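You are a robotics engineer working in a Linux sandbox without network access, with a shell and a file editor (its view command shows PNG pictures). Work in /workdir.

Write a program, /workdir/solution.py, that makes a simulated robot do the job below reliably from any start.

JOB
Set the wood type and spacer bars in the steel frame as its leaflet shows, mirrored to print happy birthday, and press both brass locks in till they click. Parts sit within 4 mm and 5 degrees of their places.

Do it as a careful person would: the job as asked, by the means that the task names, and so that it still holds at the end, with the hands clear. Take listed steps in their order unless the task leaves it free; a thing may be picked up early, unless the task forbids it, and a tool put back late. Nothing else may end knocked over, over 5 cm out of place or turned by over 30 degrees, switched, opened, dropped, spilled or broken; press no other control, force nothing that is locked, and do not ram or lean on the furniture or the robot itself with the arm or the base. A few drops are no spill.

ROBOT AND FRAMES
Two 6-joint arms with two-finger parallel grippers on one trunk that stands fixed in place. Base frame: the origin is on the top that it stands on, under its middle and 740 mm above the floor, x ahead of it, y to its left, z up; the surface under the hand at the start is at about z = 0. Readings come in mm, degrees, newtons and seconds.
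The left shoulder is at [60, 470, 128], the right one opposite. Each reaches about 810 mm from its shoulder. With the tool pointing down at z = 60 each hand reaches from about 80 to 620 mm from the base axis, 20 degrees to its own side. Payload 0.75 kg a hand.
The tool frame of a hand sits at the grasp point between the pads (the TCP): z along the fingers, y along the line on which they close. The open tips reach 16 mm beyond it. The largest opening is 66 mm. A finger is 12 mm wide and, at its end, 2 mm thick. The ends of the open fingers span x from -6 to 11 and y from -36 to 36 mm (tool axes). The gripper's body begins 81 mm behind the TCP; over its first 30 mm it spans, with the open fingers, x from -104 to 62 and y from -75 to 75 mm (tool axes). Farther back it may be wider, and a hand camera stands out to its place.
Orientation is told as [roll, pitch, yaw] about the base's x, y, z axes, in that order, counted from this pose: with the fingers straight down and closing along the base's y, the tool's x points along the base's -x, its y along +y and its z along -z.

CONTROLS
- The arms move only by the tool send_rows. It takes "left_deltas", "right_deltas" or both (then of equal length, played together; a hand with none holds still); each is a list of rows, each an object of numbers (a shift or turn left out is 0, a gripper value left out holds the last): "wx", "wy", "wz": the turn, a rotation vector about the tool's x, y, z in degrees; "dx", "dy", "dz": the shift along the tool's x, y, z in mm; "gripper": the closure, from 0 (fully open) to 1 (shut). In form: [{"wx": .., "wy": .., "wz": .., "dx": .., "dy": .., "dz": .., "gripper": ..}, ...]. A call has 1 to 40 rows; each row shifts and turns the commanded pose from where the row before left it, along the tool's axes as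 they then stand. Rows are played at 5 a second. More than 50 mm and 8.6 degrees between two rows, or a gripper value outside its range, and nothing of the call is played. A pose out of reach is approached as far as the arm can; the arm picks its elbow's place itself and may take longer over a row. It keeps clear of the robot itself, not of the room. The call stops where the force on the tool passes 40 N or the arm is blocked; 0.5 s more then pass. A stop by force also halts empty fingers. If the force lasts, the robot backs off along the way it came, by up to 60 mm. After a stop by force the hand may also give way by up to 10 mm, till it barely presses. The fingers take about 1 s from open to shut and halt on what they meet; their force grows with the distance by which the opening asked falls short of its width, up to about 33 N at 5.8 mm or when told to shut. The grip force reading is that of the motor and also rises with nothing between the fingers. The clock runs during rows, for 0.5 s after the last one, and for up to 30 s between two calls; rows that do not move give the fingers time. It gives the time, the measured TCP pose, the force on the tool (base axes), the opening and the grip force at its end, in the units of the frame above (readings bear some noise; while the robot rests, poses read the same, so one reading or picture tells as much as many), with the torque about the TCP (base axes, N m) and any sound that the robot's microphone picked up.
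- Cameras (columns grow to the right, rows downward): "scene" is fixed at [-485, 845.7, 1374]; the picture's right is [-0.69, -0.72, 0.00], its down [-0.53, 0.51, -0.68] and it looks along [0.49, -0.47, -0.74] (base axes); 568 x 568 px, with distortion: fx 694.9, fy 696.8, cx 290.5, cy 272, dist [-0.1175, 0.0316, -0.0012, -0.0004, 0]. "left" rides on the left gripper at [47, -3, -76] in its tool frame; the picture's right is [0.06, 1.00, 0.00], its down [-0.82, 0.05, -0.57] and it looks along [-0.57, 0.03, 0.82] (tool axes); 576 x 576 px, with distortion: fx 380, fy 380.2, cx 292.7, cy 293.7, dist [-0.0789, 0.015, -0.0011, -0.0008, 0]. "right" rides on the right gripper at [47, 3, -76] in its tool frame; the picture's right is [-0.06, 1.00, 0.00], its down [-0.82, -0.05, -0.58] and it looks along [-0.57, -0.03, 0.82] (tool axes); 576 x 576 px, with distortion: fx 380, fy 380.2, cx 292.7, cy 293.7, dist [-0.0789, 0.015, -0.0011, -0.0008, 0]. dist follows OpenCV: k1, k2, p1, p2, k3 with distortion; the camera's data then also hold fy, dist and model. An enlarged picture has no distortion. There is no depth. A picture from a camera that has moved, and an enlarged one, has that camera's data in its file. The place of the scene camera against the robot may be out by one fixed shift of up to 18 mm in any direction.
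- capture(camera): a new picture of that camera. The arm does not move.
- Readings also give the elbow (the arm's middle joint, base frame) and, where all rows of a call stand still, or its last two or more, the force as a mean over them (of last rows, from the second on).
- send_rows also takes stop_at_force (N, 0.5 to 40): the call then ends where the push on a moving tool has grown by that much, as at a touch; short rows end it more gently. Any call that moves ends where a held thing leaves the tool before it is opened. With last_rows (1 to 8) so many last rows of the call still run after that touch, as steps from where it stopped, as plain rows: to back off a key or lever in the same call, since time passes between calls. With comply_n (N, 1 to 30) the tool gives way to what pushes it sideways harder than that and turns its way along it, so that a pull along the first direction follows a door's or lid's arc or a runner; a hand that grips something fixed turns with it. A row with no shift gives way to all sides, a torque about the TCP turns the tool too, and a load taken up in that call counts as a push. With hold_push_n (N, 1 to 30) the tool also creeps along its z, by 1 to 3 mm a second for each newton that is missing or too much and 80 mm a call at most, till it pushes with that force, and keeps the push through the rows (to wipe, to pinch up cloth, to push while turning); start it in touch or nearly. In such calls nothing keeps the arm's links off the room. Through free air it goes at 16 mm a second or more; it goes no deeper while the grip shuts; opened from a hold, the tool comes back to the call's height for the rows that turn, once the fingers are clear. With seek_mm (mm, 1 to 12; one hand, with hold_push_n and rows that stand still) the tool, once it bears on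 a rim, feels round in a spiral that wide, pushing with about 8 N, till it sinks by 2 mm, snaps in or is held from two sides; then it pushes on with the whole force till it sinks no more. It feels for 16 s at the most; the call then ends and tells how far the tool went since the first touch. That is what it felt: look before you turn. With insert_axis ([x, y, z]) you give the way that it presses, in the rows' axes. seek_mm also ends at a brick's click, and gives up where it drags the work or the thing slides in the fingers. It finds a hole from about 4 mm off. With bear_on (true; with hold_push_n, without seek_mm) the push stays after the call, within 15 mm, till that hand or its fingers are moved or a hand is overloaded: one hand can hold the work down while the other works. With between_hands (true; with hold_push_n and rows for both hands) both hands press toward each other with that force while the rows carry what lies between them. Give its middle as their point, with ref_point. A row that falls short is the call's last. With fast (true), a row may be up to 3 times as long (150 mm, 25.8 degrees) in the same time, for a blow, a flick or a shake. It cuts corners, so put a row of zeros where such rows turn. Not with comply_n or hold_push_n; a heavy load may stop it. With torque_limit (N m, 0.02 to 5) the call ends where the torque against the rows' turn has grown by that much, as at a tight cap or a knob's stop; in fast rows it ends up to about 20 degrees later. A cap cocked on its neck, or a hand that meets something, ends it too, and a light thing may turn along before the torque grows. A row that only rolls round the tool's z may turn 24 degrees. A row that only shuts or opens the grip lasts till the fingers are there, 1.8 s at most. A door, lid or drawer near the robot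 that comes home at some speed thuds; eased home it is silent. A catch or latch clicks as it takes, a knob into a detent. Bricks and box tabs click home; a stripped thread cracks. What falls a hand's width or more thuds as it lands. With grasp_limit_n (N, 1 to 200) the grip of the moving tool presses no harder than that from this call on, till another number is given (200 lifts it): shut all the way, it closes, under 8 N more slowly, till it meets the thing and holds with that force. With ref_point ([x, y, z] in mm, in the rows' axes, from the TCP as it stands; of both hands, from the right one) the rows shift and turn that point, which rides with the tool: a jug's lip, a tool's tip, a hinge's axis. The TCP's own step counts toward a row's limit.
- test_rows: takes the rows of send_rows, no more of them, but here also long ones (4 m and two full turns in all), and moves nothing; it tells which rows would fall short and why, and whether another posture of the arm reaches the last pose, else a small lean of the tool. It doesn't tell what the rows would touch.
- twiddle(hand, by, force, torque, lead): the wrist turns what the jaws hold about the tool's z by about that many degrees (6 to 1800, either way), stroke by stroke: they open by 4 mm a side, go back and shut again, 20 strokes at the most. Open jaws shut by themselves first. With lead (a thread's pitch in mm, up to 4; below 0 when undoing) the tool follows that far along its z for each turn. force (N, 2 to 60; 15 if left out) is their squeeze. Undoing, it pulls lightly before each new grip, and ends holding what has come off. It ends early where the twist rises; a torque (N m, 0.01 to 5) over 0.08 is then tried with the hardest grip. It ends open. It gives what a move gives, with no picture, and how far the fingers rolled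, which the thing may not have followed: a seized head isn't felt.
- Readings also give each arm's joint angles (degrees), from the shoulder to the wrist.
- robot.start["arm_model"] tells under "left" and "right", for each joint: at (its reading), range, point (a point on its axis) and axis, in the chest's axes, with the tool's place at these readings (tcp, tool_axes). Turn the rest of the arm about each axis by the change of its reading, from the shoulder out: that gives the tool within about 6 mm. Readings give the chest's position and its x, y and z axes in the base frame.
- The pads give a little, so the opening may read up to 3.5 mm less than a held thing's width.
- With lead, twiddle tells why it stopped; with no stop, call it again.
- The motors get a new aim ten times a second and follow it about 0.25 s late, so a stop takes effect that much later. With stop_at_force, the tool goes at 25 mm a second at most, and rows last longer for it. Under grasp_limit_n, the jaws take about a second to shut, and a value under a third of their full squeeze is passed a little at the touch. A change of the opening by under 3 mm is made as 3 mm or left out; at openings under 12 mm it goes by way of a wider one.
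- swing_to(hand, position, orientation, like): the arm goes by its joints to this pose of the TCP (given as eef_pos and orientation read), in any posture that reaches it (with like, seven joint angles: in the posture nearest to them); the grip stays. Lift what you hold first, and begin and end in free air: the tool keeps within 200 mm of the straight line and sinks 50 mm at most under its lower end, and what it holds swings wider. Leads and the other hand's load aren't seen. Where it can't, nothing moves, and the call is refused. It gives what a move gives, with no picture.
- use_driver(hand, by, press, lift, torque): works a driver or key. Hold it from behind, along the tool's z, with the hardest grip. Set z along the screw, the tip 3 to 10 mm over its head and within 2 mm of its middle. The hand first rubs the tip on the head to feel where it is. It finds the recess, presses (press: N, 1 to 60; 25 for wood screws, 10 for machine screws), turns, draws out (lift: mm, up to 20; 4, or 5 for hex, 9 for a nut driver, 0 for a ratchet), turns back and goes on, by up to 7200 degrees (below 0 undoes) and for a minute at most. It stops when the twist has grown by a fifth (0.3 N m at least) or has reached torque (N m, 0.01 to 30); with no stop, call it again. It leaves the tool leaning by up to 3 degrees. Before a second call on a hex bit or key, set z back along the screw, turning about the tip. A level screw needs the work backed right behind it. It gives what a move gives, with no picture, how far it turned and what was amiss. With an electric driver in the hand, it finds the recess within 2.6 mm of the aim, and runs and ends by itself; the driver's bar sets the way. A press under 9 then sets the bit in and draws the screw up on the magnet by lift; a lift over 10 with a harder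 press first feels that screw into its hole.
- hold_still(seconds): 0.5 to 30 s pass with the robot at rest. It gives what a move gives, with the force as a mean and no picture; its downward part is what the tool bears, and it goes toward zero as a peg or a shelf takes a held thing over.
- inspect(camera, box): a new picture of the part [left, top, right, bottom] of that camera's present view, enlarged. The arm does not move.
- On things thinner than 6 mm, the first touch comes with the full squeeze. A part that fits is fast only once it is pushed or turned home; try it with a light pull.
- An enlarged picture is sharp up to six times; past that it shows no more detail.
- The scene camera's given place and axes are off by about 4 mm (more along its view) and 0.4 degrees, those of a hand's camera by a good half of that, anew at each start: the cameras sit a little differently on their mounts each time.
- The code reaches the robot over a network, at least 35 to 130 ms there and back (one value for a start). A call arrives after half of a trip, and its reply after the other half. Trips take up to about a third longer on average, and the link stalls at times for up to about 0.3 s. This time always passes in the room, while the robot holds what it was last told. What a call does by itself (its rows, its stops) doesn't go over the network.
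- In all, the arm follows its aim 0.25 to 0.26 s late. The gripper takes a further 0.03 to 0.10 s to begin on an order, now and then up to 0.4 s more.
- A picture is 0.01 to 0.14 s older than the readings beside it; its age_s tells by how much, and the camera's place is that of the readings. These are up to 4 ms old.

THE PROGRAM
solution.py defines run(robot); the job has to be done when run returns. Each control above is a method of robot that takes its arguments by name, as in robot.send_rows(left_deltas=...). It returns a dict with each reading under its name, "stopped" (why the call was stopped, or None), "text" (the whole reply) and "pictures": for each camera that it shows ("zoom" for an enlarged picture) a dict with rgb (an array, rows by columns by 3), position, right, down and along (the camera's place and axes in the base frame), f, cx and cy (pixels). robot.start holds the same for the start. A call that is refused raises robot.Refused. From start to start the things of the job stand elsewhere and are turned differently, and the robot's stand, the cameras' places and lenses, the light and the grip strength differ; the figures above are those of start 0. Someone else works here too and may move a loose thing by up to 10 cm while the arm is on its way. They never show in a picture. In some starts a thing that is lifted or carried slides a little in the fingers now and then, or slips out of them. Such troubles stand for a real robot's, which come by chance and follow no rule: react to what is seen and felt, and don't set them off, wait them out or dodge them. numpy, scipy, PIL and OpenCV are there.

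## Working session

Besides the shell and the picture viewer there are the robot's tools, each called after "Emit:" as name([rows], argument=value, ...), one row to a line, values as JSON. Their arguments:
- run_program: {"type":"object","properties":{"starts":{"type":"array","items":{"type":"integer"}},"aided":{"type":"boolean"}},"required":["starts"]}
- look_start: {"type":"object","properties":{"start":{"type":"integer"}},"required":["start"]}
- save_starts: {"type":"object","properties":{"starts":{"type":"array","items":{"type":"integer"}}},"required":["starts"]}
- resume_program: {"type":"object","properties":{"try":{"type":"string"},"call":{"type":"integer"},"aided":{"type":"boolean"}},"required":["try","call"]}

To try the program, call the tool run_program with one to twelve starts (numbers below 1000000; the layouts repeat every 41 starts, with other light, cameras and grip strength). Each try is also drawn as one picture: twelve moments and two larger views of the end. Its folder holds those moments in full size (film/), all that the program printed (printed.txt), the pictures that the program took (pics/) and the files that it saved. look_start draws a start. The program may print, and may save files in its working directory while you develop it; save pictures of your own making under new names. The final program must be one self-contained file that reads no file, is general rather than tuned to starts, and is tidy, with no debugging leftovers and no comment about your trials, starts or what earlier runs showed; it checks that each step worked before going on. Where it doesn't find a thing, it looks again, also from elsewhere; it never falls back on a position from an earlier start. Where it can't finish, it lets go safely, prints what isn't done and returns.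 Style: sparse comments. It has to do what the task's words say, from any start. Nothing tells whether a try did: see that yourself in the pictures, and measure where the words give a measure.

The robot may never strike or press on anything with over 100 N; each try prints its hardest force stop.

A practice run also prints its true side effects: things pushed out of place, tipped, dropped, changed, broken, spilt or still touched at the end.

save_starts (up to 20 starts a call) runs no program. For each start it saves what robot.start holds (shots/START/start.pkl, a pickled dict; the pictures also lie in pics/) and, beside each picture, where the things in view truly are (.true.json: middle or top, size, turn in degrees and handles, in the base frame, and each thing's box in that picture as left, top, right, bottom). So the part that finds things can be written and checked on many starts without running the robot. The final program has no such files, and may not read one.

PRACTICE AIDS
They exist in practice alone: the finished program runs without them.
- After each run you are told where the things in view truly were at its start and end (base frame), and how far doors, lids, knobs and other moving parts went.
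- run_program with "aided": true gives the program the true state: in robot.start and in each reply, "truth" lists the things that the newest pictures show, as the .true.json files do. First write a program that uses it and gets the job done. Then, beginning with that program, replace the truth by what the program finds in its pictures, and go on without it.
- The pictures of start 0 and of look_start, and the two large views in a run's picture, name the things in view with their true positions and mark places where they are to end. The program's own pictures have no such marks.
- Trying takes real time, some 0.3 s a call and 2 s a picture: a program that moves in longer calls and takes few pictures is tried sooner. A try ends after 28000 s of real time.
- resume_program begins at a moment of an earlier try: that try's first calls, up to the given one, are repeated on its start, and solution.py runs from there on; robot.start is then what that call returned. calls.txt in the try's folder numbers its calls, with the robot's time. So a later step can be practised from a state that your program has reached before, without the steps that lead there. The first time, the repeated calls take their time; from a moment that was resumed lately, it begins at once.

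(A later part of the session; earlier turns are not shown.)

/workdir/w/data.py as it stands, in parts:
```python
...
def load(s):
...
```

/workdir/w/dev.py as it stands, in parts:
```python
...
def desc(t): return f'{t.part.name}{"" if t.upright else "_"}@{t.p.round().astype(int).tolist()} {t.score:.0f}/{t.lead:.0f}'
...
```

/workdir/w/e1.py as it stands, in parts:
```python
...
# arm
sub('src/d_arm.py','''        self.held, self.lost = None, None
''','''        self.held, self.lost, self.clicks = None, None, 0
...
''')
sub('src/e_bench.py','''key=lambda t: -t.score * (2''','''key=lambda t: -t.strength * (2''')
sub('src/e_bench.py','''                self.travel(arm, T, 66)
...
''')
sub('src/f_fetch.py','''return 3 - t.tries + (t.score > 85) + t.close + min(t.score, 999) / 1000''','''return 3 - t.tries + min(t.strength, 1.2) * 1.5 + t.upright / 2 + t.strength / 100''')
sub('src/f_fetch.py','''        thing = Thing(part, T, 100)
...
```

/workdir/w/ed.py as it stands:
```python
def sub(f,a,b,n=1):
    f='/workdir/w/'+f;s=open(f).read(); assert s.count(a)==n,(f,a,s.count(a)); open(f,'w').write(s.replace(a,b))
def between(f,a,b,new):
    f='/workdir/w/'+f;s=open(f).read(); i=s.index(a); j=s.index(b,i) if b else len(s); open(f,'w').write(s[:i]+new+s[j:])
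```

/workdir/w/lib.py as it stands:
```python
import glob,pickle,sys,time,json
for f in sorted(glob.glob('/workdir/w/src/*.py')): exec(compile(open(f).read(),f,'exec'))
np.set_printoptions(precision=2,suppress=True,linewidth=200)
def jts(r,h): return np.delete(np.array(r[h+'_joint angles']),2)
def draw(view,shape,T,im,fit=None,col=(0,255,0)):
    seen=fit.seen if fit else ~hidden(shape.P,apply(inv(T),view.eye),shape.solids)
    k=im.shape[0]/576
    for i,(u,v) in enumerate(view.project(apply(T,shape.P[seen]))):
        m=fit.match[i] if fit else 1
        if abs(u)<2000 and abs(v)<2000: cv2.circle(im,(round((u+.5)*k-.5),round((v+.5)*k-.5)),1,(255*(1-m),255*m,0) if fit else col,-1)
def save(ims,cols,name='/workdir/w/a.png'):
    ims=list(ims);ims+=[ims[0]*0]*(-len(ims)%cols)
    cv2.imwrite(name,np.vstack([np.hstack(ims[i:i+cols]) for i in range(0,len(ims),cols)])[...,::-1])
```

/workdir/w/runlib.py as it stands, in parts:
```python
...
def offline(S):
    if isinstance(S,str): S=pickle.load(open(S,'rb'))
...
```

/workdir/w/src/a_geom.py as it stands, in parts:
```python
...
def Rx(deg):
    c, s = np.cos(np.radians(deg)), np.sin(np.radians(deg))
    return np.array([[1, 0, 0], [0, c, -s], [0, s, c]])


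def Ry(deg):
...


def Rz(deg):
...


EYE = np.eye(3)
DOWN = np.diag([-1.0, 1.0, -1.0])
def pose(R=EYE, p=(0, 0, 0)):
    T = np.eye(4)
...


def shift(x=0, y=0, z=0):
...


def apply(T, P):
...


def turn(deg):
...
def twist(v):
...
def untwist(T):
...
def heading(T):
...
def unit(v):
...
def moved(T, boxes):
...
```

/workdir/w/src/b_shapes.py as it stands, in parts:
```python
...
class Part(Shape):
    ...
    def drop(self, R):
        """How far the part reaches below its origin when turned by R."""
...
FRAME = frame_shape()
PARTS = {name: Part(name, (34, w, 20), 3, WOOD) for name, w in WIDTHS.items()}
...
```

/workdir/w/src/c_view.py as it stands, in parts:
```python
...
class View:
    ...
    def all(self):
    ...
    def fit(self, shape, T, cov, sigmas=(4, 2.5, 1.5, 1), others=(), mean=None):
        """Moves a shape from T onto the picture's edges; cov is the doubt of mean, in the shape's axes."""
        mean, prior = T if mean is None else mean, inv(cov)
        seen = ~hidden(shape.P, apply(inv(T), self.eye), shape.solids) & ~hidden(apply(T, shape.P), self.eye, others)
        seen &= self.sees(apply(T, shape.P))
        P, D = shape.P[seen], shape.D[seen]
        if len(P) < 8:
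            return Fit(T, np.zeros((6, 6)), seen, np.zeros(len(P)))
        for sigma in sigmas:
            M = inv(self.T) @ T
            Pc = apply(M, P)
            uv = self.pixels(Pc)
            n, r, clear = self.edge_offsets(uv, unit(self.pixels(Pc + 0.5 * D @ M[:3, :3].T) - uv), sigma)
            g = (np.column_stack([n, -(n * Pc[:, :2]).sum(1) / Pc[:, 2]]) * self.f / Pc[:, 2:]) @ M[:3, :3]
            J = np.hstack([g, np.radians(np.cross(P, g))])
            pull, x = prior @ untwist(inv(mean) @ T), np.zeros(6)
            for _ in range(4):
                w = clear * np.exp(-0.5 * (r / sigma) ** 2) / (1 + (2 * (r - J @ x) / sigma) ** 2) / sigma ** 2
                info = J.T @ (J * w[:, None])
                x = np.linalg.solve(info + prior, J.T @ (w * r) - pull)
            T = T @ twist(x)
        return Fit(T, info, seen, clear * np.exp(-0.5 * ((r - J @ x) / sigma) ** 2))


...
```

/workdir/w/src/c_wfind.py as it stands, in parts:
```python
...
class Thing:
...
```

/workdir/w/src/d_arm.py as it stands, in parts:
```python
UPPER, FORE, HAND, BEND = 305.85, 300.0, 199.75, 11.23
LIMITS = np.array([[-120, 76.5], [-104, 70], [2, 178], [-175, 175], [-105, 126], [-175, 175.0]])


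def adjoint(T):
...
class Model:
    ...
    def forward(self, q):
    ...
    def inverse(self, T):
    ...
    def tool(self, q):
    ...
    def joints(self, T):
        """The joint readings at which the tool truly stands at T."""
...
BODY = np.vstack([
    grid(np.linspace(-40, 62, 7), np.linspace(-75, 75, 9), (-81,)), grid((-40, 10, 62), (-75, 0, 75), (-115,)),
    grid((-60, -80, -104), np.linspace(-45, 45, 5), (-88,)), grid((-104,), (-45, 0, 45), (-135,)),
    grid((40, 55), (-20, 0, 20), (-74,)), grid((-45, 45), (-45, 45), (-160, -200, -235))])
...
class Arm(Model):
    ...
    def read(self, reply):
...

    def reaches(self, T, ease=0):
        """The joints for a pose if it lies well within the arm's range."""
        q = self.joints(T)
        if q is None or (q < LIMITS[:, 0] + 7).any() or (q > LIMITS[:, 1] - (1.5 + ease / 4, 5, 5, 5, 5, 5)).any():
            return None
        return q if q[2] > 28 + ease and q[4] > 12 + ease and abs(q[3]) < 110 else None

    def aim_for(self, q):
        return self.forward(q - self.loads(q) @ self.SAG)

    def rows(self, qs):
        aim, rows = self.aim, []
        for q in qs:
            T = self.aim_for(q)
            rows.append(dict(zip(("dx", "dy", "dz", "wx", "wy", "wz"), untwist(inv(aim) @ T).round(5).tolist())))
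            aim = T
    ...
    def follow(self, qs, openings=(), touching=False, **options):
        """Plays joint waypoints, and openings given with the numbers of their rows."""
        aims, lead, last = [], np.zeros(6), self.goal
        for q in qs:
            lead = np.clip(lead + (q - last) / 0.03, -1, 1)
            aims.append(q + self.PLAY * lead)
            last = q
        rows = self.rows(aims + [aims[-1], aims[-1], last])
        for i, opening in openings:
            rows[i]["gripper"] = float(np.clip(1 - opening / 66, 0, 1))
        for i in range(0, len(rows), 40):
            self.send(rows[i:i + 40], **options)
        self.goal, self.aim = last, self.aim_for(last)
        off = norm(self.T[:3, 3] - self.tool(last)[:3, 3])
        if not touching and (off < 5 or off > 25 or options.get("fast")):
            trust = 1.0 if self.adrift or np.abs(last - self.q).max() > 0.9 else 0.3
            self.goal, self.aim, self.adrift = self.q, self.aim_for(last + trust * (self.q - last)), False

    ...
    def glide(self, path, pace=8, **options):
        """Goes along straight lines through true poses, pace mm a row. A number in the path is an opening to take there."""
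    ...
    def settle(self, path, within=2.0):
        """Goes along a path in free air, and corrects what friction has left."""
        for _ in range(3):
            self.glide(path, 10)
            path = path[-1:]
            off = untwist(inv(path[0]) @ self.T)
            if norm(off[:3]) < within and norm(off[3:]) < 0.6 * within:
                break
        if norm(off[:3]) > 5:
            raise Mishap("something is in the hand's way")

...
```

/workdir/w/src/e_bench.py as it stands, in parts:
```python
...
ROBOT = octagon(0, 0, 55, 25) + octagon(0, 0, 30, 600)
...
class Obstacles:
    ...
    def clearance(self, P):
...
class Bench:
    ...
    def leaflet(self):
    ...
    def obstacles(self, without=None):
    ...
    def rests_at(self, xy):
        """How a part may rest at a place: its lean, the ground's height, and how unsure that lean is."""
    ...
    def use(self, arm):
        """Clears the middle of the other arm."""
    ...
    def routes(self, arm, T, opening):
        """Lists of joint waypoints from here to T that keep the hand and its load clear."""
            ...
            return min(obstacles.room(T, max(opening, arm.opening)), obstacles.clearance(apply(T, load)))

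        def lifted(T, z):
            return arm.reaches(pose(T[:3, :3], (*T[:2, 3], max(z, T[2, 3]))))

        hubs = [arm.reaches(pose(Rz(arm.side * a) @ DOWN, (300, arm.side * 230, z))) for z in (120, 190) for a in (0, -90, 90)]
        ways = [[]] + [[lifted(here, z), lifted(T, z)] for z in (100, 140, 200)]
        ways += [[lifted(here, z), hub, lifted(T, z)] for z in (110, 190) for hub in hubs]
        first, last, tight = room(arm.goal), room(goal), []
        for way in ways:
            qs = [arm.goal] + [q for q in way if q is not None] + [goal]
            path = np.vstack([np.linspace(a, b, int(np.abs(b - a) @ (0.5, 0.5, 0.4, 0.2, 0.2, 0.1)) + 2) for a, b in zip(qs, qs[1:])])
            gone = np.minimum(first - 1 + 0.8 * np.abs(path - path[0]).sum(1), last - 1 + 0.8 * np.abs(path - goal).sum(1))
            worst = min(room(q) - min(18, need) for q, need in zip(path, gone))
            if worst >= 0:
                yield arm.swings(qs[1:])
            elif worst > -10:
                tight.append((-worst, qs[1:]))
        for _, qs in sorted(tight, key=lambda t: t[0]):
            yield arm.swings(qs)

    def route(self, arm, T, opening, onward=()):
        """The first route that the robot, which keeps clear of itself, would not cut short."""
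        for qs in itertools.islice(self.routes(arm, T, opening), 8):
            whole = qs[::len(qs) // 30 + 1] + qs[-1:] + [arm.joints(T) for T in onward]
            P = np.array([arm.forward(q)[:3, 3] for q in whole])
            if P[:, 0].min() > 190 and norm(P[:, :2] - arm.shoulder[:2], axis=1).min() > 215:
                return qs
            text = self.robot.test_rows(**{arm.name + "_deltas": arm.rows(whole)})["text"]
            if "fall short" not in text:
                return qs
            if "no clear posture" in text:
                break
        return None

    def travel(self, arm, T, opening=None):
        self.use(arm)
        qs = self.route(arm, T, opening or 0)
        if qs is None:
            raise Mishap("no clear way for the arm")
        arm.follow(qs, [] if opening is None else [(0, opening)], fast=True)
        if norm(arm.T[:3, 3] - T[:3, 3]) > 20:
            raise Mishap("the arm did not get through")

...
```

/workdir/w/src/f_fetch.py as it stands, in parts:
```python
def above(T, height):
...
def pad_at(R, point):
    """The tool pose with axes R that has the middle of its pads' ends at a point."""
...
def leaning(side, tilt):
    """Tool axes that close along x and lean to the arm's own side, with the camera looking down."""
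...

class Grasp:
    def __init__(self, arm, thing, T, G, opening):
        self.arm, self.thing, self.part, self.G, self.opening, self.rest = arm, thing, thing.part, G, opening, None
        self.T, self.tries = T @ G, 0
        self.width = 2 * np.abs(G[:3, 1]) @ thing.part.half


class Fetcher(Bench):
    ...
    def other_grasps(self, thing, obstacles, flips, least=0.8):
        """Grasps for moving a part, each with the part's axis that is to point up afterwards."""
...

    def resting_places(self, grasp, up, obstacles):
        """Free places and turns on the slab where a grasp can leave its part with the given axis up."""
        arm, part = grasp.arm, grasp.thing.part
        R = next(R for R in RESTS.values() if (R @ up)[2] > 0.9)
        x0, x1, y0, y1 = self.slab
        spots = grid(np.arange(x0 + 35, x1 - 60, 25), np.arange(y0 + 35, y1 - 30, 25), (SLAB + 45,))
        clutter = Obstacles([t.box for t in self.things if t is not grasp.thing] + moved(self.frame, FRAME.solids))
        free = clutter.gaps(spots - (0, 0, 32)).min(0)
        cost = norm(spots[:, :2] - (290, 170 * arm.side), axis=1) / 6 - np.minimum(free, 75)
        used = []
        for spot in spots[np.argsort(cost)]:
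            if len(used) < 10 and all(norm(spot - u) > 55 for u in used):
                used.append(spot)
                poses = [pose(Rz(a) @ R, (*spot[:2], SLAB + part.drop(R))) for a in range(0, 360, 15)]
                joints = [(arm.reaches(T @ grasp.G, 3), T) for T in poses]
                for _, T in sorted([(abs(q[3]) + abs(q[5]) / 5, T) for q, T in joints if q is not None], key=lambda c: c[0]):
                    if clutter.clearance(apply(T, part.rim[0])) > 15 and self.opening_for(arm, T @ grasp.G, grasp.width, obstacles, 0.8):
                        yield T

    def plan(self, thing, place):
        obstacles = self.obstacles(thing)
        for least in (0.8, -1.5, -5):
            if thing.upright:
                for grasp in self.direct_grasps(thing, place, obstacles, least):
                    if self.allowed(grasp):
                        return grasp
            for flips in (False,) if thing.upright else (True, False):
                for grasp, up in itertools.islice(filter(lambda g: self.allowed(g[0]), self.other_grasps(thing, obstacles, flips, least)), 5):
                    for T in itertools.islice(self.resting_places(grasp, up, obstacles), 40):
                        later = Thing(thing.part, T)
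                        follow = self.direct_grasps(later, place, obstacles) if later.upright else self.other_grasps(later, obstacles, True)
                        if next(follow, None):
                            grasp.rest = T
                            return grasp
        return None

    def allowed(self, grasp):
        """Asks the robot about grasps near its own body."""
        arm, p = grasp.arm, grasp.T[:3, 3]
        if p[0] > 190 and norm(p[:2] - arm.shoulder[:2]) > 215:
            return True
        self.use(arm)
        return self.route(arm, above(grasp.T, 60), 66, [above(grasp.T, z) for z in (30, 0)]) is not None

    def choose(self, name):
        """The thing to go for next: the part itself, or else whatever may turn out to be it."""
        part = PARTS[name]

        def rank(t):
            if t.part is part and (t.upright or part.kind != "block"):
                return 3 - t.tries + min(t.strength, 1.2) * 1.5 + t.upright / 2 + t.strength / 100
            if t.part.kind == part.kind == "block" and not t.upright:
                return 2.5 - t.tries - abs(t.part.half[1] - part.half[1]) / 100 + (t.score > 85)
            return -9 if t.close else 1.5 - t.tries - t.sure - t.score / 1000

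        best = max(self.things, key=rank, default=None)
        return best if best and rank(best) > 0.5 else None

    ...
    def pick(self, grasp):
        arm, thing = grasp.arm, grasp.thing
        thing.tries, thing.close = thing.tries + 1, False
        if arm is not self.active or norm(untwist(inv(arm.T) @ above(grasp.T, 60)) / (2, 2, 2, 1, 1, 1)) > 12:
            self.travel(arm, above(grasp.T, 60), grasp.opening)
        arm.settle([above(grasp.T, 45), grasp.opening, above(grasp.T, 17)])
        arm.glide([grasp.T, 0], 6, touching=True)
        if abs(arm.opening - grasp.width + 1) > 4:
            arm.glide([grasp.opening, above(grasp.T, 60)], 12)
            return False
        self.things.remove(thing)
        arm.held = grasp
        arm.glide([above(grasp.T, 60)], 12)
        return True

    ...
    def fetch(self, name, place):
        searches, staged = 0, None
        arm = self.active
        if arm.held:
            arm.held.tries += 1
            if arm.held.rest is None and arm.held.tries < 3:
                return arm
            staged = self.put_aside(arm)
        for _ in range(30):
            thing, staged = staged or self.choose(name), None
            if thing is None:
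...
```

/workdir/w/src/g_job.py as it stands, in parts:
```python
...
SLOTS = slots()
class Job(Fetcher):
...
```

```bash
cd /workdir/w; cat > t1.py <<'E'
exec(open('runlib.py').read())
for s,n0,n1 in ((3,78,86),(13,254,262),(13,636,643)):
  D=pickle.load(open(f'../runs/023_start{s}/dev.pkl','rb'))
  job=offline(D['views'][n0+1]['state']);print(s)
  for m in D['moves']:
    if n0<=m[0]<=n1:
        a=job.arms[m[1]=='right'];ob=job.obstacles()
        print(m[0],m[1],len(m[4]),'goal',m[4][-1].round(1),a.tool(m[4][-1])[:3,3].round(1),'err',(m[5]-m[4][-1]).round(1),(a.tool(m[5])[:3,3]-a.tool(m[4][-1])[:3,3]).round(1),round(ob.clearance(apply(a.tool(m[5]),BODY))))
E
python3 t1.py
```

```text
3
78 left 17 goal [  53.    54.    32.6  -17.6   75.6 -140. ] [482.6 -14.1  93.4] err [ 0.3 -0.8  2.   0.  -1.2  0.4] [-3.9 -1.5 -2.1] 54
80 left 9 goal [  52.9   54.2   40.6  -18.1   67.5 -137.5] [482.7 -15.4  50.9] err [-0.4  0.9 -1.8  0.1  0.8 -0.1] [ 4.7  0.7 -0. ] 36
81 left 1 goal [  52.9   54.2   40.6  -18.1   67.5 -137.5] [482.7 -15.4  50.9] err [ 0.1  0.3  1.  -0.2 -0.7  0.2] [-1.8  0.5 -8.5] 39
82 left 1 goal [  52.9   54.2   40.6  -18.1   67.5 -137.5] [482.7 -15.4  50.9] err [ 0.1  0.2  1.  -0.1 -0.5  0.1] [-2.5  0.8 -8.3] 39
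83 left 5 goal [  53.1   53.8   34.7  -17.4   74.2 -139.7] [480.3 -14.6  85. ] err [ 0.   0.3 -0.2  0.1  0.3 -0.3] [-1.2  0.2 -2.9] 50
84 left 23 goal [  5.7  14.9 100.3   3.   91.    7. ] [376.7 419.5  95.2] err [ 0.1  0.2 -0.4 -0.3  0.7  0.2] [-0.1  0.6  1.2] 121
86 left 9 goal [ 5.1 23.7 98.6  3.7 90.7  5.2] [379.1 420.2  50.3] err [-0.1  0.   0.1 -0.2  0.1  0.1] [-0.8  1.3 -0.3] 59Traceback (most recent call last):
  File "/workdir/w/t1.py", line 4, in <module>
    job=offline(D['views'][n0+1]['state']);print(s)
                ~~~~~~~~~~^^^^^^
KeyError: 255
```

```bash
cd /workdir/w
cp -r src src_023; python3 - <<'E'
exec(open('ed.py').read())
# arm
between('src/d_arm.py','    def reaches(self, T, ease=0):','    def aim_for','''    def reaches(self, T, ease=0):
        """The joints for a pose if it lies within the arm's easy range, by ease degrees."""
        q = self.joints(T)
        spare = ease * np.array([0.25, 0.5, 1, 1, 1, 1])
        return q if q is not None and (q > EASY[:, 0] + spare).all() and (q < EASY[:, 1] - spare).all() else None

    def objection(self, qs):
        """Why the robot, which keeps clear of itself, would cut a path short, if it would."""
        P = np.array([self.forward(q)[:3, 3] for q in qs])
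        if P[:, 0].min() > 190 and norm(P[:, :2] - self.shoulder[:2], axis=1).min() > 215 and max(q[2] for q in qs) < 138:
            return None
        text = self.robot.test_rows(**{self.name + "_deltas": self.rows(qs)})["text"]
        return text if "fall short" in text else None

''')
sub('src/d_arm.py','''[-105, 126], [-175, 175.0]])
''','''[-105, 126], [-175, 175.0]])
EASY = np.array([[-113, 75], [-97, 65], [28, 158], [-110, 110], [12, 121], [-168, 168.0]])
''')
sub('src/d_arm.py','''        off = norm(self.T[:3, 3] - self.tool(last)[:3, 3])
        if not touching and (off < 5 or off > 25 or options.get("fast")):''','''        off = self.T[:3, 3] - self.tool(last)[:3, 3]
        held_up = 5 < norm(off) < 25 and off[2] > -0.4 * norm(off) and not options.get("fast")
        if not touching and not held_up:''')
sub('src/d_arm.py','for _ in range(3):\n            self.glide(path, 10)','for _ in range(4):\n            self.glide(path, 10)')
# routes
between('src/e_bench.py','        def lifted(T, z):','        first, last, tight','''        def lifted(T, z, reach=None):
            p = T[:3, 3] if reach is None else arm.shoulder + reach * unit((T[:3, 3] - arm.shoulder) * (1, 1, 0))
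            return arm.reaches(pose(T[:3, :3], (*p[:2], max(z, T[2, 3]))))

        hubs = [arm.reaches(pose(Rz(arm.side * a) @ DOWN, (300, arm.side * 230, z))) for z in (120, 190) for a in (0, -90, 90)]
        ways = [[]] + [[lifted(here, z), lifted(T, z)] for z in (100, 140, 200)]
        ways += [[lifted(here, z), lifted(here, z, 330), *via, lifted(T, z, 330), lifted(T, z)]
                 for via in [[]] + [[hub] for hub in hubs] for z in (110, 190)]
''')
sub('src/e_bench.py','elif worst > -10:','elif worst > -13:')
between('src/e_bench.py','    def route(self','    def travel','''    def route(self, arm, T, opening, onward=()):
        """The first route that the robot accepts, as well as the poses to be taken after it."""
        for qs in itertools.islice(self.routes(arm, T, opening), 8):
            objection = arm.objection(qs[::len(qs) // 30 + 1] + qs[-1:] + [arm.joints(T) for T in onward])
            if objection is None:
                return qs
            if "no clear posture" in objection:
                break
        return None

''')
E
cat > oracle.py <<'E'
_x=np.array([11.71,3.8,133.93,121.89,78.47,227.07]);_S=np.array([[1.01,31.79,-17.99,-14.79],[-3.88,53.06,-88.46,-11.01],[73.17,35.14,-62.39,-47.31],[-155.19,35.85,-81.85,-63.66],[-81.47,0,-152.35,-23.13]]);_S=np.vstack([_S,_S*(1,-1,1,1)])
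def selfgap(arm,q):
    P=apply(shift(*-arm.shoulder*(1,1,0))@arm.forward(q),_S[:,:3]);out=[]
    for c,r,h in (((_x[0],-arm.side*_x[1]),_x[2],_x[3]),((0,0),_x[4],_x[5])):
        d=np.stack([norm(P[:,:2]-c,axis=1)-r,P[:,2]-h],-1);out.append((norm(np.maximum(d,0),axis=-1)+np.minimum(d.max(-1),0)-_S[:,3]).min())
    return min(out)
ASKED=[0]
class Oracle:
    def __init__(s,arm): s.arm=arm
    def test_rows(s,**k):
        ASKED[0]+=1;T=s.arm.aim;bad=[]
        for r in list(k.values())[0]:
            T=T@twist(np.array([r[n] for n in ('dx','dy','dz','wx','wy','wz')]));q=s.arm.inverse(T)
            bad.append(q is None or selfgap(s.arm,q)<3 or q[0]>77)
        return dict(text='fall short'*any(bad)+' no clear posture'*int(bad[-1]))
E
cat > t1.py <<'E'
exec(open('runlib.py').read());exec(open('oracle.py').read())
D=pickle.load(open('../runs/023_start13/dev.pkl','rb'))
job=offline(D['views'][2982]['state'])
for a in job.arms: a.robot=Oracle(a)
t=[t for t in job.things if t.part.name=='A'][0];print(desc(t),t.T,[desc(o) for o in job.things if norm(o.p-t.p)<130])
place=job.frame@SLOTS[15].T;ob=job.obstacles(t);a=job.arms[1];print(a.x)
for least in (0.8,-1.5,-5):
  for g,up in job.other_grasps(t,ob,False,least): print(least,g.arm.name,g.arm.reaches(g.T),round(selfgap(a,a.joints(g.T))),round(selfgap(a,a.joints(above(g.T,60)))),g.T[:3,2])
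E
python3 t1.py
```

```text
A@[205, -456, 17] 151/60 [[   0.42   -0.91   -0.01  205.11]
 [   0.84    0.39   -0.38 -456.48]
 [   0.35    0.15    0.93   17.44]
 [   0.      0.      0.      1.  ]] ['A@[205, -456, 17] 151/60', 'flower@[132, -526, 10] 41/5', 'lock_@[164, -458, 17] 51/21']
[-0.67 -0.2  -0.53  4.99 -0.88 -2.06 -0.   -5.04 -2.01 -0.04  0.1  -0.06 -0.08 -0.01 -0.06]
0.8 right [-22.95 -20.99 156.58  19.82  57.36 -12.72] -6 -4 [ 0.01  0.38 -0.93]
0.8 right [-22.07  -7.05 148.19  17.06  66.54 -12.52] 2 3 [-0.23  0.47 -0.86]
0.8 right [-23.33 -21.52 156.23  19.48  58.27 -12.57] -5 -4 [ 0.01  0.38 -0.93]
0.8 right [-22.36  -7.55 147.92  16.79  67.32 -12.39] 2 3 [-0.23  0.47 -0.86]
0.8 right [-23.7  -22.03 155.88  19.16  59.17 -12.44] -5 -4 [ 0.01  0.38 -0.93]
0.8 right [-22.64  -8.04 147.64  16.53  68.11 -12.27] 2 4 [-0.23  0.47 -0.86]
0.8 right [-20.45   5.83 140.22  14.71  76.13 -12.08] 9 10 [-0.45  0.52 -0.73]
0.8 right [ 12.69 -16.   149.77  -8.27  60.32 -51.45] -10 7 [-0.2  -0.09 -0.98]
0.8 right [ 10.8  -17.08 150.38  -8.73  60.7  126.91] -13 8 [-0.2  -0.09 -0.98]
0.8 right [-20.69   5.34 140.03  14.49  76.82 -11.98] 9 10 [-0.45  0.52 -0.73]
0.8 right [ 12.36 -16.58 149.55  -8.33  61.1  -51.79] -10 10 [-0.2  -0.09 -0.98]
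0.8 right [ 10.46 -17.66 150.15  -8.78  61.49 126.56] -13 11 [-0.2  -0.09 -0.98]
0.8 right [-20.92   4.85 139.84  14.28  77.5  -11.88] 10 11 [-0.45  0.52 -0.73]
0.8 right [ 12.03 -17.15 149.33  -8.38  61.88 -52.12] -10 13 [-0.2  -0.09 -0.98]
0.8 right [ 10.12 -18.22 149.92  -8.84  62.27 126.21] -13 13 [-0.2  -0.09 -0.98]
0.8 right [ 22.68  -8.07 145.74 -17.24  67.82 142.61] -4 8 [-0.29 -0.33 -0.9 ]
0.8 right [ 22.41  -8.68 145.61 -17.29  68.5  142.24] -4 11 [-0.29 -0.33 -0.9 ]
0.8 right [ 22.14  -9.28 145.48 -17.35  69.17 141.88] -5 14 [-0.29 -0.33 -0.9 ]
-1.5 right [-22.95 -20.99 156.58  19.82  57.36 -12.72] -6 -4 [ 0.01  0.38 -0.93]
-1.5 right [-22.07  -7.05 148.19  17.06  66.54 -12.52] 2 3 [-0.23  0.47 -0.86]
-1.5 right [-23.33 -21.52 156.23  19.48  58.27 -12.57] -5 -4 [ 0.01  0.38 -0.93]
-1.5 right [-22.36  -7.55 147.92  16.79  67.32 -12.39] 2 3 [-0.23  0.47 -0.86]
-1.5 right [-23.7  -22.03 155.88  19.16  59.17 -12.44] -5 -4 [ 0.01  0.38 -0.93]
-1.5 right [-22.64  -8.04 147.64  16.53  68.11 -12.27] 2 4 [-0.23  0.47 -0.86]
-1.5 right [-20.45   5.83 140.22  14.71  76.13 -12.08] 9 10 [-0.45  0.52 -0.73]
-1.5 right [ 12.69 -16.   149.77  -8.27  60.32 -51.45] -10 7 [-0.2  -0.09 -0.98]
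-1.5 right [ 10.8  -17.08 150.38  -8.73  60.7  126.91] -13 8 [-0.2  -0.09 -0.98]
-1.5 right [-20.69   5.34 140.03  14.49  76.82 -11.98] 9 10 [-0.45  0.52 -0.73]
-1.5 right [ 12.36 -16.58 149.55  -8.33  61.1  -51.79] -10 10 [-0.2  -0.09 -0.98]
-1.5 right [ 10.46 -17.66 150.15  -8.78  61.49 126.56] -13 11 [-0.2  -0.09 -0.98]
-1.5 right [-20.92   4.85 139.84  14.28  77.5  -11.88] 10 11 [-0.45  0.52 -0.73]
-1.5 right [ 12.03 -17.15 149.33  -8.38  61.88 -52.12] -10 13 [-0.2  -0.09 -0.98]
-1.5 right [ 10.12 -18.22 149.92  -8.84  62.27 126.21] -13 13 [-0.2  -0.09 -0.98]
-1.5 right [ 22.68  -8.07 145.74 -17.24  67.82 142.61] -4 8 [-0.29 -0.33 -0.9 ]
-1.5 right [ 22.41  -8.68 145.61 -17.29  68.5  142.24] -4 11 [-0.29 -0.33 -0.9 ]
-1.5 right [ 22.14  -9.28 145.48 -17.35  69.17 141.88] -5 14 [-0.29 -0.33 -0.9 ]
-5 right [-22.95 -20.99 156.58  19.82  57.36 -12.72] -6 -4 [ 0.01  0.38 -0.93]
-5 right [-22.07  -7.05 148.19  17.06  66.54 -12.52] 2 3 [-0.23  0.47 -0.86]
-5 right [-23.33 -21.52 156.23  19.48  58.27 -12.57] -5 -4 [ 0.01  0.38 -0.93]
-5 right [ -5.4  -22.44 154.4    4.49  56.61 103.78] -22 5 [-0.1   0.15 -0.98]
-5 right [-22.36  -7.55 147.92  16.79  67.32 -12.39] 2 3 [-0.23  0.47 -0.86]
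-5 right [-23.7  -22.03 155.88  19.16  59.17 -12.44] -5 -4 [ 0.01  0.38 -0.93]
-5 right [ -5.79 -22.98 154.09   4.34  57.49 103.6 ] -22 8 [-0.1   0.15 -0.98]
-5 right [-22.64  -8.04 147.64  16.53  68.11 -12.27] 2 4 [-0.23  0.47 -0.86]
-5 right [-20.45   5.83 140.22  14.71  76.13 -12.08] 9 10 [-0.45  0.52 -0.73]
-5 right [ -6.18 -23.5  153.77   4.19  58.36 103.4 ] -22 11 [-0.1   0.15 -0.98]
-5 right [ 12.69 -16.   149.77  -8.27  60.32 -51.45] -10 7 [-0.2  -0.09 -0.98]
-5 right [ 10.8  -17.08 150.38  -8.73  60.7  126.91] -13 8 [-0.2  -0.09 -0.98]
-5 right [-20.69   5.34 140.03  14.49  76.82 -11.98] 9 10 [-0.45  0.52 -0.73]
-5 right [ 12.36 -16.58 149.55  -8.33  61.1  -51.79] -10 10 [-0.2  -0.09 -0.98]
-5 right [ 10.46 -17.66 150.15  -8.78  61.49 126.56] -13 11 [-0.2  -0.09 -0.98]
-5 right [-20.92   4.85 139.84  14.28  77.5  -11.88] 10 11 [-0.45  0.52 -0.73]
-5 right [ 12.03 -17.15 149.33  -8.38  61.88 -52.12] -10 13 [-0.2  -0.09 -0.98]
-5 right [ 10.12 -18.22 149.92  -8.84  62.27 126.21] -13 13 [-0.2  -0.09 -0.98]
-5 right [ 22.68  -8.07 145.74 -17.24  67.82 142.61] -4 8 [-0.29 -0.33 -0.9 ]
-5 right [ 22.41  -8.68 145.61 -17.29  68.5  142.24] -4 11 [-0.29 -0.33 -0.9 ]
-5 right [ 22.14  -9.28 145.48 -17.35  69.17 141.88] -5 14 [-0.29 -0.33 -0.9 ]
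```

```bash
cd /workdir/w; python3 - <<'E'
exec(open('ed.py').read())
between('src/f_fetch.py','class Grasp:','    def resting_places','''def inset(part, R, height):
    """How far toward +y the pads have to lie so that no finger juts out over the block set before."""
    edges = np.array([(x, 0, 16 - d) for d in range(25) for x in (-1.5 - 0.17 * d, 8.6 + 0.24 * d)])
    P = apply(pad_at(R, (0, 0, height)), edges)
    return max(0, 2 - part.half[1] - P[P[:, 2] < part.half[2] + 0.5, 1].min())


def strain(arm, q, T):
    """How awkward a posture is: twisted, stretched out, or close to the arm's own foot."""
    near = 205 - norm((T[:3, 3] - 100 * T[:3, 2] - arm.shoulder)[:2])
    return abs(q[3]) / 25 + abs(q[5]) / 100 + max(0, 42 - q[2], q[2] - 142) / 2 + max(0, near) / 3 - arm.side * T[1, 3] / 40


class Grasp:
    def __init__(self, arm, thing, T, G, opening):
        self.arm, self.thing, self.part, self.G, self.opening, self.rest = arm, thing, thing.part, G, opening, None
        self.T, self.tries = T @ G, 0
        self.width = 2 * np.abs(G[:3, 1]) @ thing.part.half


class Fetcher(Bench):
    """Gets a part into a hand the way it has to be held, setting it down and turning it first where needed."""

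    def __init__(self, robot):
        super().__init__(robot)
        self.tried = []

    def opening_for(self, arm, T, width, obstacles, least, ease=0):
        if arm.reaches(T, ease) is None or arm.reaches(above(T, 60), ease) is None:
            return None
        for gap in (16, 11, 7):
            opening = min(width + gap, 66)
            if all(obstacles.room(above(T, z), opening) > least for z in (0, 14, 35)):
                return opening
        return None

    def direct_grasps(self, thing, place, obstacles, least, ease=0):
        """Grasps with which a part can be set in its place."""
        part, options = thing.part, []
        for arm, flip, tilt in itertools.product(self.arms, (0, 180)[:1 + part.twofold], (25, 18, 32, 10)):
            R, top = leaning(arm.side, tilt), part.half[2]
            if part.kind == "bar":
                pads = [(abs(y - 36) / 4, (0, arm.side * y, top - 3)) for y in (36, 48, 24)]
            elif part.kind == "lock":
                pads = [(0, (0, 0, top - 3))]
            else:
                pads = [(3 * k + 0.8 * inset(part, R, z), (0, inset(part, R, z), z)) for k, z in enumerate((top - 4.5, top - 2.5))]
            for cost, pad in pads:
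                T, G = thing.T @ pose(Rz(flip)), pad_at(R, pad)
                q = arm.reaches(T @ G, ease)
                if q is not None:
                    options.append((cost + abs(tilt - 24) / 4 + strain(arm, q, T @ G) - (arm is self.active), arm, T, G))
        for _, arm, T, G in sorted(options, key=lambda o: o[0]):
            if all(arm.reaches(place @ shift(y=-12 * arm.side, z=z) @ G, 8) is not None for z in (0, 60)):
                opening = self.opening_for(arm, T @ G, 2 * part.half[0], obstacles, least, ease)
                if opening:
                    yield Grasp(arm, thing, T, G, opening)

    def other_grasps(self, thing, obstacles, flips, least, ease=0):
        """Grasps for moving a part, each with the part's axis that is to point up afterwards."""
        part, k = thing.part, np.abs(thing.T[2, :3]).argmax()
        up, options = EYE[k] * np.sign(thing.T[2, k]), []
        height = np.abs(up) @ part.half
        slides = (0, -25, 25, -50, 50) if part.kind == "bar" else (0,)
        skews = (0,) if flips or part.kind == "bar" else (0, 20, -20)
        for axis, s in itertools.product(range(3), (-1, 1)):
            if axis == k or part.half[axis] > 26:
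                continue
            y = s * EYE[axis]
            x = np.cross(y, -up)
            turns = [(new, tilt) for new, tilts in ((x, (-50, -55, -45)), (-x, (40, 35, 45))) for tilt in tilts if new[2] > up[2]]
            for new, tilt in turns if flips else [(up, t) for t in (0, 15, -15, 30, -30, -45, -55)]:
                for arm, lift, slide, skew in itertools.product(self.arms, (0, 3, 6), slides, skews):
                    pad = up * (max(9.5 - height if flips else height - 6, 0) + lift) + x * slide
                    if pad @ up > height - (1 if flips else -1):
                        continue
                    T, G = thing.T @ pose(turn(up * skew)), pad_at(np.column_stack([x, y, -up]) @ Ry(tilt), pad)
                    q = arm.reaches(T @ G, ease)
                    if q is not None:
                        cost = 1.5 * lift + abs(slide) / 5 + abs(skew) / 2 + 2 * (axis > 0) + strain(arm, q, T @ G)
                        options.append((cost + (abs(tilt + 5) - 45 if flips else tilt) ** 2 / 150, arm, T, G, new))
        for _, arm, T, G, new in sorted(options, key=lambda o: o[0]):
            across = np.abs((T @ G)[:3, 1] @ thing.T[:3, :3]) @ part.bulk[1]
            opening = self.opening_for(arm, T @ G, 2 * across, obstacles, least, ease)
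            if opening:
                yield Grasp(arm, thing, T, G, opening), new

''')
between('src/f_fetch.py','    def plan(self','    def choose','''    def plan(self, thing, place):
        """The next grasp on a thing's way to its place; one that can't set it there has a place to rest it."""
        obstacles = self.obstacles(thing)
        for least in (0.8, -1.5, -5):
            if thing.upright:
                for grasp in self.direct_grasps(thing, place, obstacles, least):
                    if self.allowed(grasp):
                        return grasp
            for flips in (False,) if thing.upright else (True, False):
                for grasp, up in itertools.islice(filter(lambda g: self.allowed(g[0]), self.other_grasps(thing, obstacles, flips, least)), 5):
                    for T in itertools.islice(self.resting_places(grasp, up, obstacles), 60):
                        later = Thing(thing.part, T)
                        if later.upright:
                            follow = self.direct_grasps(later, place, obstacles, 3, 11)
                        else:
                            follow = (g for g, _ in self.other_grasps(later, obstacles, True, 0.8, 11))
                        if any(g.arm.objection([g.arm.joints(g.T)]) is None for g in itertools.islice(follow, 1)):
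                            grasp.rest = T
                            return grasp
        return None

    def allowed(self, grasp):
        """Whether a grasp has not been tried in vain, and keeps clear enough of the robot's own body."""
        arm, T = grasp.arm, grasp.T
        if sum(norm(untwist(inv(old) @ T)) < 14 for old in self.tried) > 1:
            return False
        if not arm.cramped(arm.joints(T)):
            return True
        self.use(arm)
        inward = shift(*5 * unit((arm.shoulder - T[:3, 3]) * (1, 1, 0))) @ T
        return self.route(arm, above(T, 60), 66, [above(T, 30), T, inward]) is not None

''')
sub('src/f_fetch.py','''if any(g.arm.objection([g.arm.joints(g.T)]) is None for g in itertools.islice(follow, 1)):''','''if any(not g.arm.cramped(g.arm.joints(g.T)) for g in follow):''')
between('src/d_arm.py','    def objection','        text =','''    def cramped(self, q):
        p = self.forward(q)[:3, 3]
        return p[0] < 190 or norm(p[:2] - self.shoulder[:2]) < 215 or q[2] > 138

    def objection(self, qs):
        """Why the robot, which keeps clear of itself, would cut a path short, if it would."""
        if not any(self.cramped(q) for q in qs):
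            return None
''')
sub('src/f_fetch.py','''        thing.tries, thing.close = thing.tries + 1, False
''','''        thing.tries, thing.close = thing.tries + 1, False
        self.tried.append(grasp.T)
''')
sub('src/f_fetch.py','''        searches, staged = 0, None
''','''        searches, staged, self.tried = 0, None, self.tried[-6:]
''')
E
cat > t_plan.py <<'E'
exec(open('runlib.py').read());exec(open('oracle.py').read())
import collections
from multiprocessing import Pool
def truth(s):
    T={}
    for f in glob.glob(f'../shots/{s}/pics/*.true.json'):
        for t in json.load(open(f))['things']: T[t['name'],tuple(t['centre'])]=t
    return list(T.values())
def one(s):
    rng=np.random.default_rng(s+SEED);job=offline('../runs/017_start0/state18.pkl');job.placed=[];job.things=[];job.tried=[];ASKED[0]=0
    for a in job.arms:
        a.x[:6]=rng.normal(0,1,6)*(1.5,1.5,1.5,3,2,3);a.robot=Oracle(a);a.q=a.goal=a.joints(pose(DOWN,(300,200*a.side,150)));a.aim=a.aim_for(a.q)
    job.use=lambda arm:None
    L=truth(s);c=[t for t in L if 'frame' in t['name']][0]['centre'];job.frame=shift(c[0],c[1],9);job.slab=(c[0]-132,c[0]+206,c[1]-400,c[1]+400)
    for t in L:
        if 'block' not in t['name']: continue
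        part=PARTS['flower' if 'flower' in t['name'] else t['name'][7].upper()];p=np.array(t['centre'],float);R=Rz(t['yaw']+90)
        if t['tilt']>45: R=R@Rx(90*rng.choice([-1,1]))
        elif t['tilt']>5:
            ls=[l for l,g,lo in job.rests_at(p[:2]) if lo>2]
            if ls: R=ls[0]@R
        job.things.append(Thing(part,pose(R,p-R[:,2]*1.5),200))
    for name,n in (('bar',3),('lock',2)):
        part=PARTS[name]
        while n:
            R=Rz(rng.uniform(0,360))@(Ry(90) if name=='lock' else EYE)
            t=Thing(part,pose(R,(rng.uniform(job.slab[0]+30,job.slab[1]-20),rng.uniform(job.slab[2]+30,job.slab[3]-30),9+part.drop(R))),600)
            P=apply(t.T,part.rim[0])
            if Obstacles([o.box for o in job.things]+moved(job.frame,FRAME.solids)+ROBOT+job.leaflet()).clearance(P)>12: job.things.append(t);n-=1
    out=[];t0=time.time();n=collections.Counter()
    for slot in SLOTS:
        cand=[t for t in job.things if t.part is slot.part]
        if not cand: continue
        t=max(cand,key=lambda t:t.upright);d=desc(t)
        for k in range(7):
            g=job.plan(t,job.frame@slot.T)
            if g is None: out.append(f'NONE{k} {d} {desc(t)}');break
            room=job.obstacles(t).room(g.T,g.opening)
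            if room<0.7: out.append(f'tight{room:.1f} '+desc(t))
            a=g.arm;old=a.q,a.opening;job.things.remove(t);a.q=a.goal=a.joints(above(g.T,60));a.aim=a.aim_for(a.q);a.held=g;a.opening=g.width
            dest=above((job.frame@slot.T if g.rest is None else g.rest)@g.G,40)
            if job.route(a,dest,0) is None: out.append('NOROUTE '+desc(t))
            a.held=None;a.q=a.goal=a.joints(dest);a.aim=a.aim_for(a.q)
            if g.rest is None: n[k]+=1;break
            t=Thing(t.part,shift(*rng.normal(0,2,2))@g.rest@pose(turn(g.rest[2,:3]*rng.normal(0,3))),200);job.things.append(t)
        else: out.append('LOOP '+d)
        if t in job.things: job.things.remove(t)
        job.placed.append(Thing(slot.part,slot.T))
    return f'{s} {c[:2]} {dict(sorted(n.items()))} {time.time()-t0:.0f}s asked {ASKED[0]} {out}'
SEED=int(sys.argv[1]) if len(sys.argv)>1 else 0
if __name__=='__main__':
    for l in Pool(2).imap(one,range(41)): print(l,flush=True)
E
export OMP_NUM_THREADS=1 OPENBLAS_NUM_THREADS=1; time python3 t_plan.py
```

```text
0 [325.0, 0.0] {0: 15, 1: 4, 2: 1} 5s asked 11 []
1 [325.0, 0.0] {0: 12, 1: 6, 2: 2} 5s asked 9 []
2 [325.0, 50.0] {0: 15, 1: 3, 2: 2} 5s asked 10 []
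3 [325.0, 50.0] {0: 14, 1: 4, 2: 1, 4: 1} 5s asked 9 []
4 [325.0, 0.0] {0: 15, 1: 5} 5s asked 11 []
5 [325.0, -50.0] {0: 14, 1: 4, 2: 2} 5s asked 10 []
6 [325.0, 0.0] {0: 15, 1: 3, 2: 2} 5s asked 11 []
7 [325.0, 0.0] {0: 15, 1: 3, 2: 1, 4: 1} 5s asked 11 []
8 [325.0, 0.0] {0: 14, 1: 6} 6s asked 11 []
9 [325.0, 0.0] {0: 17, 1: 1, 2: 2} 4s asked 6 []
10 [325.0, 0.0] {0: 15, 1: 4, 2: 1} 4s asked 8 []
11 [275.0, 0.0] {0: 15, 1: 4, 2: 1} 5s asked 13 []
12 [325.0, 0.0] {0: 13, 1: 6} 4s asked 11 []
13 [325.0, -50.0] {0: 15, 1: 4} 10s asked 11 []
14 [325.0, 0.0] {0: 16, 1: 3} 4s asked 14 []
15 [325.0, 0.0] {0: 14, 1: 6} 5s asked 9 []
16 [325.0, -50.0] {0: 13, 1: 7} 4s asked 9 []
17 [325.0, 0.0] {0: 12, 1: 7} 4s asked 8 []
18 [325.0, 0.0] {0: 15, 1: 4, 2: 1} 4s asked 10 []
19 [325.0, -50.0] {0: 13, 1: 7} 4s asked 10 []
20 [325.0, 50.0] {0: 15, 1: 5} 5s asked 10 []
21 [325.0, 0.0] {0: 14, 1: 6} 4s asked 7 []
22 [325.0, 50.0] {0: 11, 1: 7, 2: 1} 6s asked 19 []
23 [325.0, 0.0] {0: 14, 1: 5, 2: 1} 5s asked 9 []
24 [325.0, 0.0] {0: 15, 1: 4, 3: 1} 6s asked 10 []
25 [325.0, 0.0] {0: 13, 1: 5, 2: 1, 3: 1} 5s asked 6 []
26 [325.0, 0.0] {0: 14, 1: 6} 5s asked 12 []
27 [325.0, 0.0] {0: 15, 1: 3, 2: 2} 5s asked 14 []
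28 [325.0, 0.0] {0: 14, 1: 5, 2: 1} 6s asked 10 []
29 [325.0, 0.0] {0: 15, 1: 4, 2: 1} 4s asked 8 []
30 [325.0, 0.0] {0: 12, 1: 6, 2: 2} 4s asked 11 []
31 [325.0, 0.0] {0: 17, 1: 3} 4s asked 8 []
32 [325.0, 0.0] {0: 15, 1: 1, 2: 2} 9s asked 35 ['NONE0 bar@[491, -4, 16] 600/0 bar@[491, -4, 16] 600/0']
33 [325.0, 0.0] {0: 14, 1: 3, 2: 2, 3: 1} 6s asked 21 []
34 [325.0, 0.0] {0: 17, 1: 3} 4s asked 11 []
35 [325.0, 0.0] {0: 17, 1: 3} 3s asked 5 []
36 [325.0, 0.0] {0: 14, 1: 6} 4s asked 10 []
37 [275.0, 0.0] {0: 11, 1: 8, 2: 1} 5s asked 15 []
38 [325.0, -50.0] {0: 13, 1: 7} 6s asked 10 []
39 [325.0, 0.0] {0: 14, 1: 5, 2: 1} 3s asked 8 []
40 [325.0, -50.0] {0: 15, 1: 3, 2: 2} 3s asked 12 []
real	1m41.670s
user	3m17.795s
sys	0m0.150s
```

```bash
cd /workdir/w; export OMP_NUM_THREADS=1 OPENBLAS_NUM_THREADS=1; cat > t1.py <<'E'
exec(open('t_plan.py').read().split("SEED=int")[0]);SEED=0
p0=Job.plan
def plan(job,t,place):
    g=p0(job,t,place)
    if g is None:
        ob=job.obstacles(t);print('yaw',heading(t.T),[desc(o) for o in job.things if norm(o.p-t.p)<130])
        for least in (0.8,-5,-30):
            L=list(job.other_grasps(t,ob,False,least));print(least,len(L))
            for h,up in L[:3]:
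                R=list(job.resting_places(h,up,ob));print(h.arm.name,h.arm.joints(h.T),ob.room(h.T,h.opening),len(R),sum(any(job.direct_grasps(Thing(t.part,T),place,ob,3,11)) for T in R))
    elif not t.upright or g.rest is not None: print(desc(t),t.T[2,:3].round(),g.arm.name,g.arm.joints(g.T).round(),None if g.rest is None else (g.rest[:3,3].round(),g.rest[2,:3].round(),heading(g.rest).round()))
    return g
Job.plan=plan
for s in (32,3,7): print(one(s))
E
python3 t1.py
```

```text
Y_@[205, -431, 10] 200/0 [0. 1. 0.] right [ 16.   1. 142.   1.  71.  -4.] (array([ 278., -190.,   19.]), array([0., 1., 0.]), np.float64(60.0))
Y_@[279, -190, 19] 200/0 [0. 1. 0.] right [ 30.  23. 110.  39.  75.  42.] (array([ 278., -190.,   19.]), array([0., 0., 1.]), np.float64(-75.0))
yaw 179.15897369854187 ['bar@[491, -4, 16] 600/0']
0.8 0
-5 0
-30 78
right [ 39.28  53.5   45.2   14.62  74.93 129.35] -14.657386222446142 195 195
left [ 39.45  52.55  46.96  23.97  62.9  -53.35] -24.292422857321917 170 170
right [ 37.86  50.46  54.58  29.13  60.48 -59.67] -21.558827526908658 163 163
lock_@[458, -159, 16] 600/0 [-1.  0.  0.] right [ 52.  40.  82. -44.  75. 115.] (array([ 278., -190.,   20.]), array([0., 0., 1.]), np.float64(15.0))
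lock_@[458, 220, 16] 600/0 [-1.  0.  0.] left [31. 29. 86. -2. 66. 75.] (array([278., 185.,  16.]), array([-1.,  0.,  0.]), np.float64(-150.0))
lock_@[277, 186, 16] 200/0 [-1.  0.  0.] left [ 73.  18. 116. -46.  66. -44.] (array([278., 185.,  20.]), array([0., 0., 1.]), np.float64(165.0))
32 [325.0, 0.0] {0: 15, 1: 1, 2: 2} 14s asked 35 ['NONE0 bar@[491, -4, 16] 600/0 bar@[491, -4, 16] 600/0']
A@[93, 312, 10] 200/0 [0. 0. 1.] left [ 56.   3. 140.  17.  68.  21.] (array([228., 235.,  19.]), array([0., 0., 1.]), np.float64(-60.0))
B_@[166, -180, 11] 200/0 [ 0. -1.  0.] right [ 74.   5. 127. -10.  49. -75.] (array([ 278., -265.,   20.]), array([ 0., -1.,  0.]), np.float64(-45.0))
B_@[278, -267, 20] 200/0 [-0. -1.  0.] right [ 47.  29.  99. -11.  92.  -0.] (array([ 278., -265.,   19.]), array([0., 0., 1.]), np.float64(105.0))
R@[528, -225, 20] 200/0 [0. 0. 1.] right [  33.   31.   87.  -15.   50. -159.] (array([ 278., -265.,   19.]), array([0., 0., 1.]), np.float64(-90.0))
T@[184, 363, 17] 200/0 [ 0. -0.  1.] left [ 56.  -3. 143. -14.  64.  21.] (array([228., 235.,  19.]), array([0., 0., 1.]), np.float64(15.0))
lock_@[346, 241, 16] 600/0 [-1.  0.  0.] left [ 36.  18. 112.   2.  55. -25.] (array([278., 235.,  16.]), array([-1.,  0.,  0.]), np.float64(-30.0))
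lock_@[279, 237, 16] 200/0 [-1. -0.  0.] left [ 44.  10. 122.   2.  51.  11.] (array([278., 235.,  16.]), array([-1.,  0.,  0.]), np.float64(-30.0))
lock_@[277, 236, 16] 200/0 [-1. -0.  0.] left [ 44.  10. 122.   2.  51.  16.] (array([278., 235.,  16.]), array([-1.,  0.,  0.]), np.float64(-30.0))
lock_@[281, 233, 16] 200/0 [-1. -0.  0.] left [39. 33. 95.  9. 91. 12.] (array([278., 235.,  20.]), array([0., 0., 1.]), np.float64(180.0))
lock_@[361, -212, 16] 600/0 [-1.  0.  0.] right [ 64.  24. 110. -55.  63. -54.] (array([ 278., -165.,   20.]), array([0., 0., 1.]), np.float64(-150.0))
3 [325.0, 50.0] {0: 14, 1: 4, 2: 1, 4: 1} 3s asked 9 []
A@[142, 304, 10] 200/0 [0. 0. 1.] left [ 61.  -5. 141.   5.  61.  10.] (array([303., 185.,  19.]), array([0., 0., 1.]), np.float64(15.0))
P@[136, 212, 10] 200/0 [0. 0. 1.] left [ 73.  -2. 135.   3.  48.  79.] (array([303., 185.,  19.]), array([0., 0., 1.]), np.float64(15.0))
I@[506, 159, 20] 200/0 [0. 0. 1.] left [ 45.  35.  81. -31.  55.  83.] (array([278., 185.,  19.]), array([0., 0., 1.]), np.float64(135.0))
lock_@[474, -103, 16] 600/0 [-1.  0.  0.] right [ 42.  46.  54.   2.  78. -52.] (array([ 278., -190.,   16.]), array([-1.,  0.,  0.]), np.float64(135.0))
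lock_@[277, -191, 16] 200/0 [-1. -0.  0.] right [ 73.  21. 110. -35.  71. -45.] (array([ 278., -190.,   20.]), array([0., 0., 1.]), np.float64(-165.0))
lock_@[416, -148, 16] 600/0 [-1.  0.  0.] right [ 42.  30.  82.   2.  65. -36.] (array([ 278., -190.,   16.]), array([-1.,  0.,  0.]), np.float64(30.0))
lock_@[278, -191, 16] 200/0 [-1. -0.  0.] right [ 52.  10. 116.   2.  52.  17.] (array([ 278., -190.,   16.]), array([-1.,  0.,  0.]), np.float64(30.0))
lock_@[279, -190, 16] 200/0 [-1.  0.  0.] right [ 52.  10. 116.   2.  52.  19.] (array([ 278., -190.,   16.]), array([-1.,  0.,  0.]), np.float64(30.0))
lock_@[277, -188, 16] 200/0 [-1. -0.  0.] right [47. 32. 88. 11. 92. 13.] (array([ 278., -190.,   20.]), array([0., 0., 1.]), np.float64(180.0))
7 [325.0, 0.0] {0: 15, 1: 3, 2: 1, 4: 1} 3s asked 11 []
```

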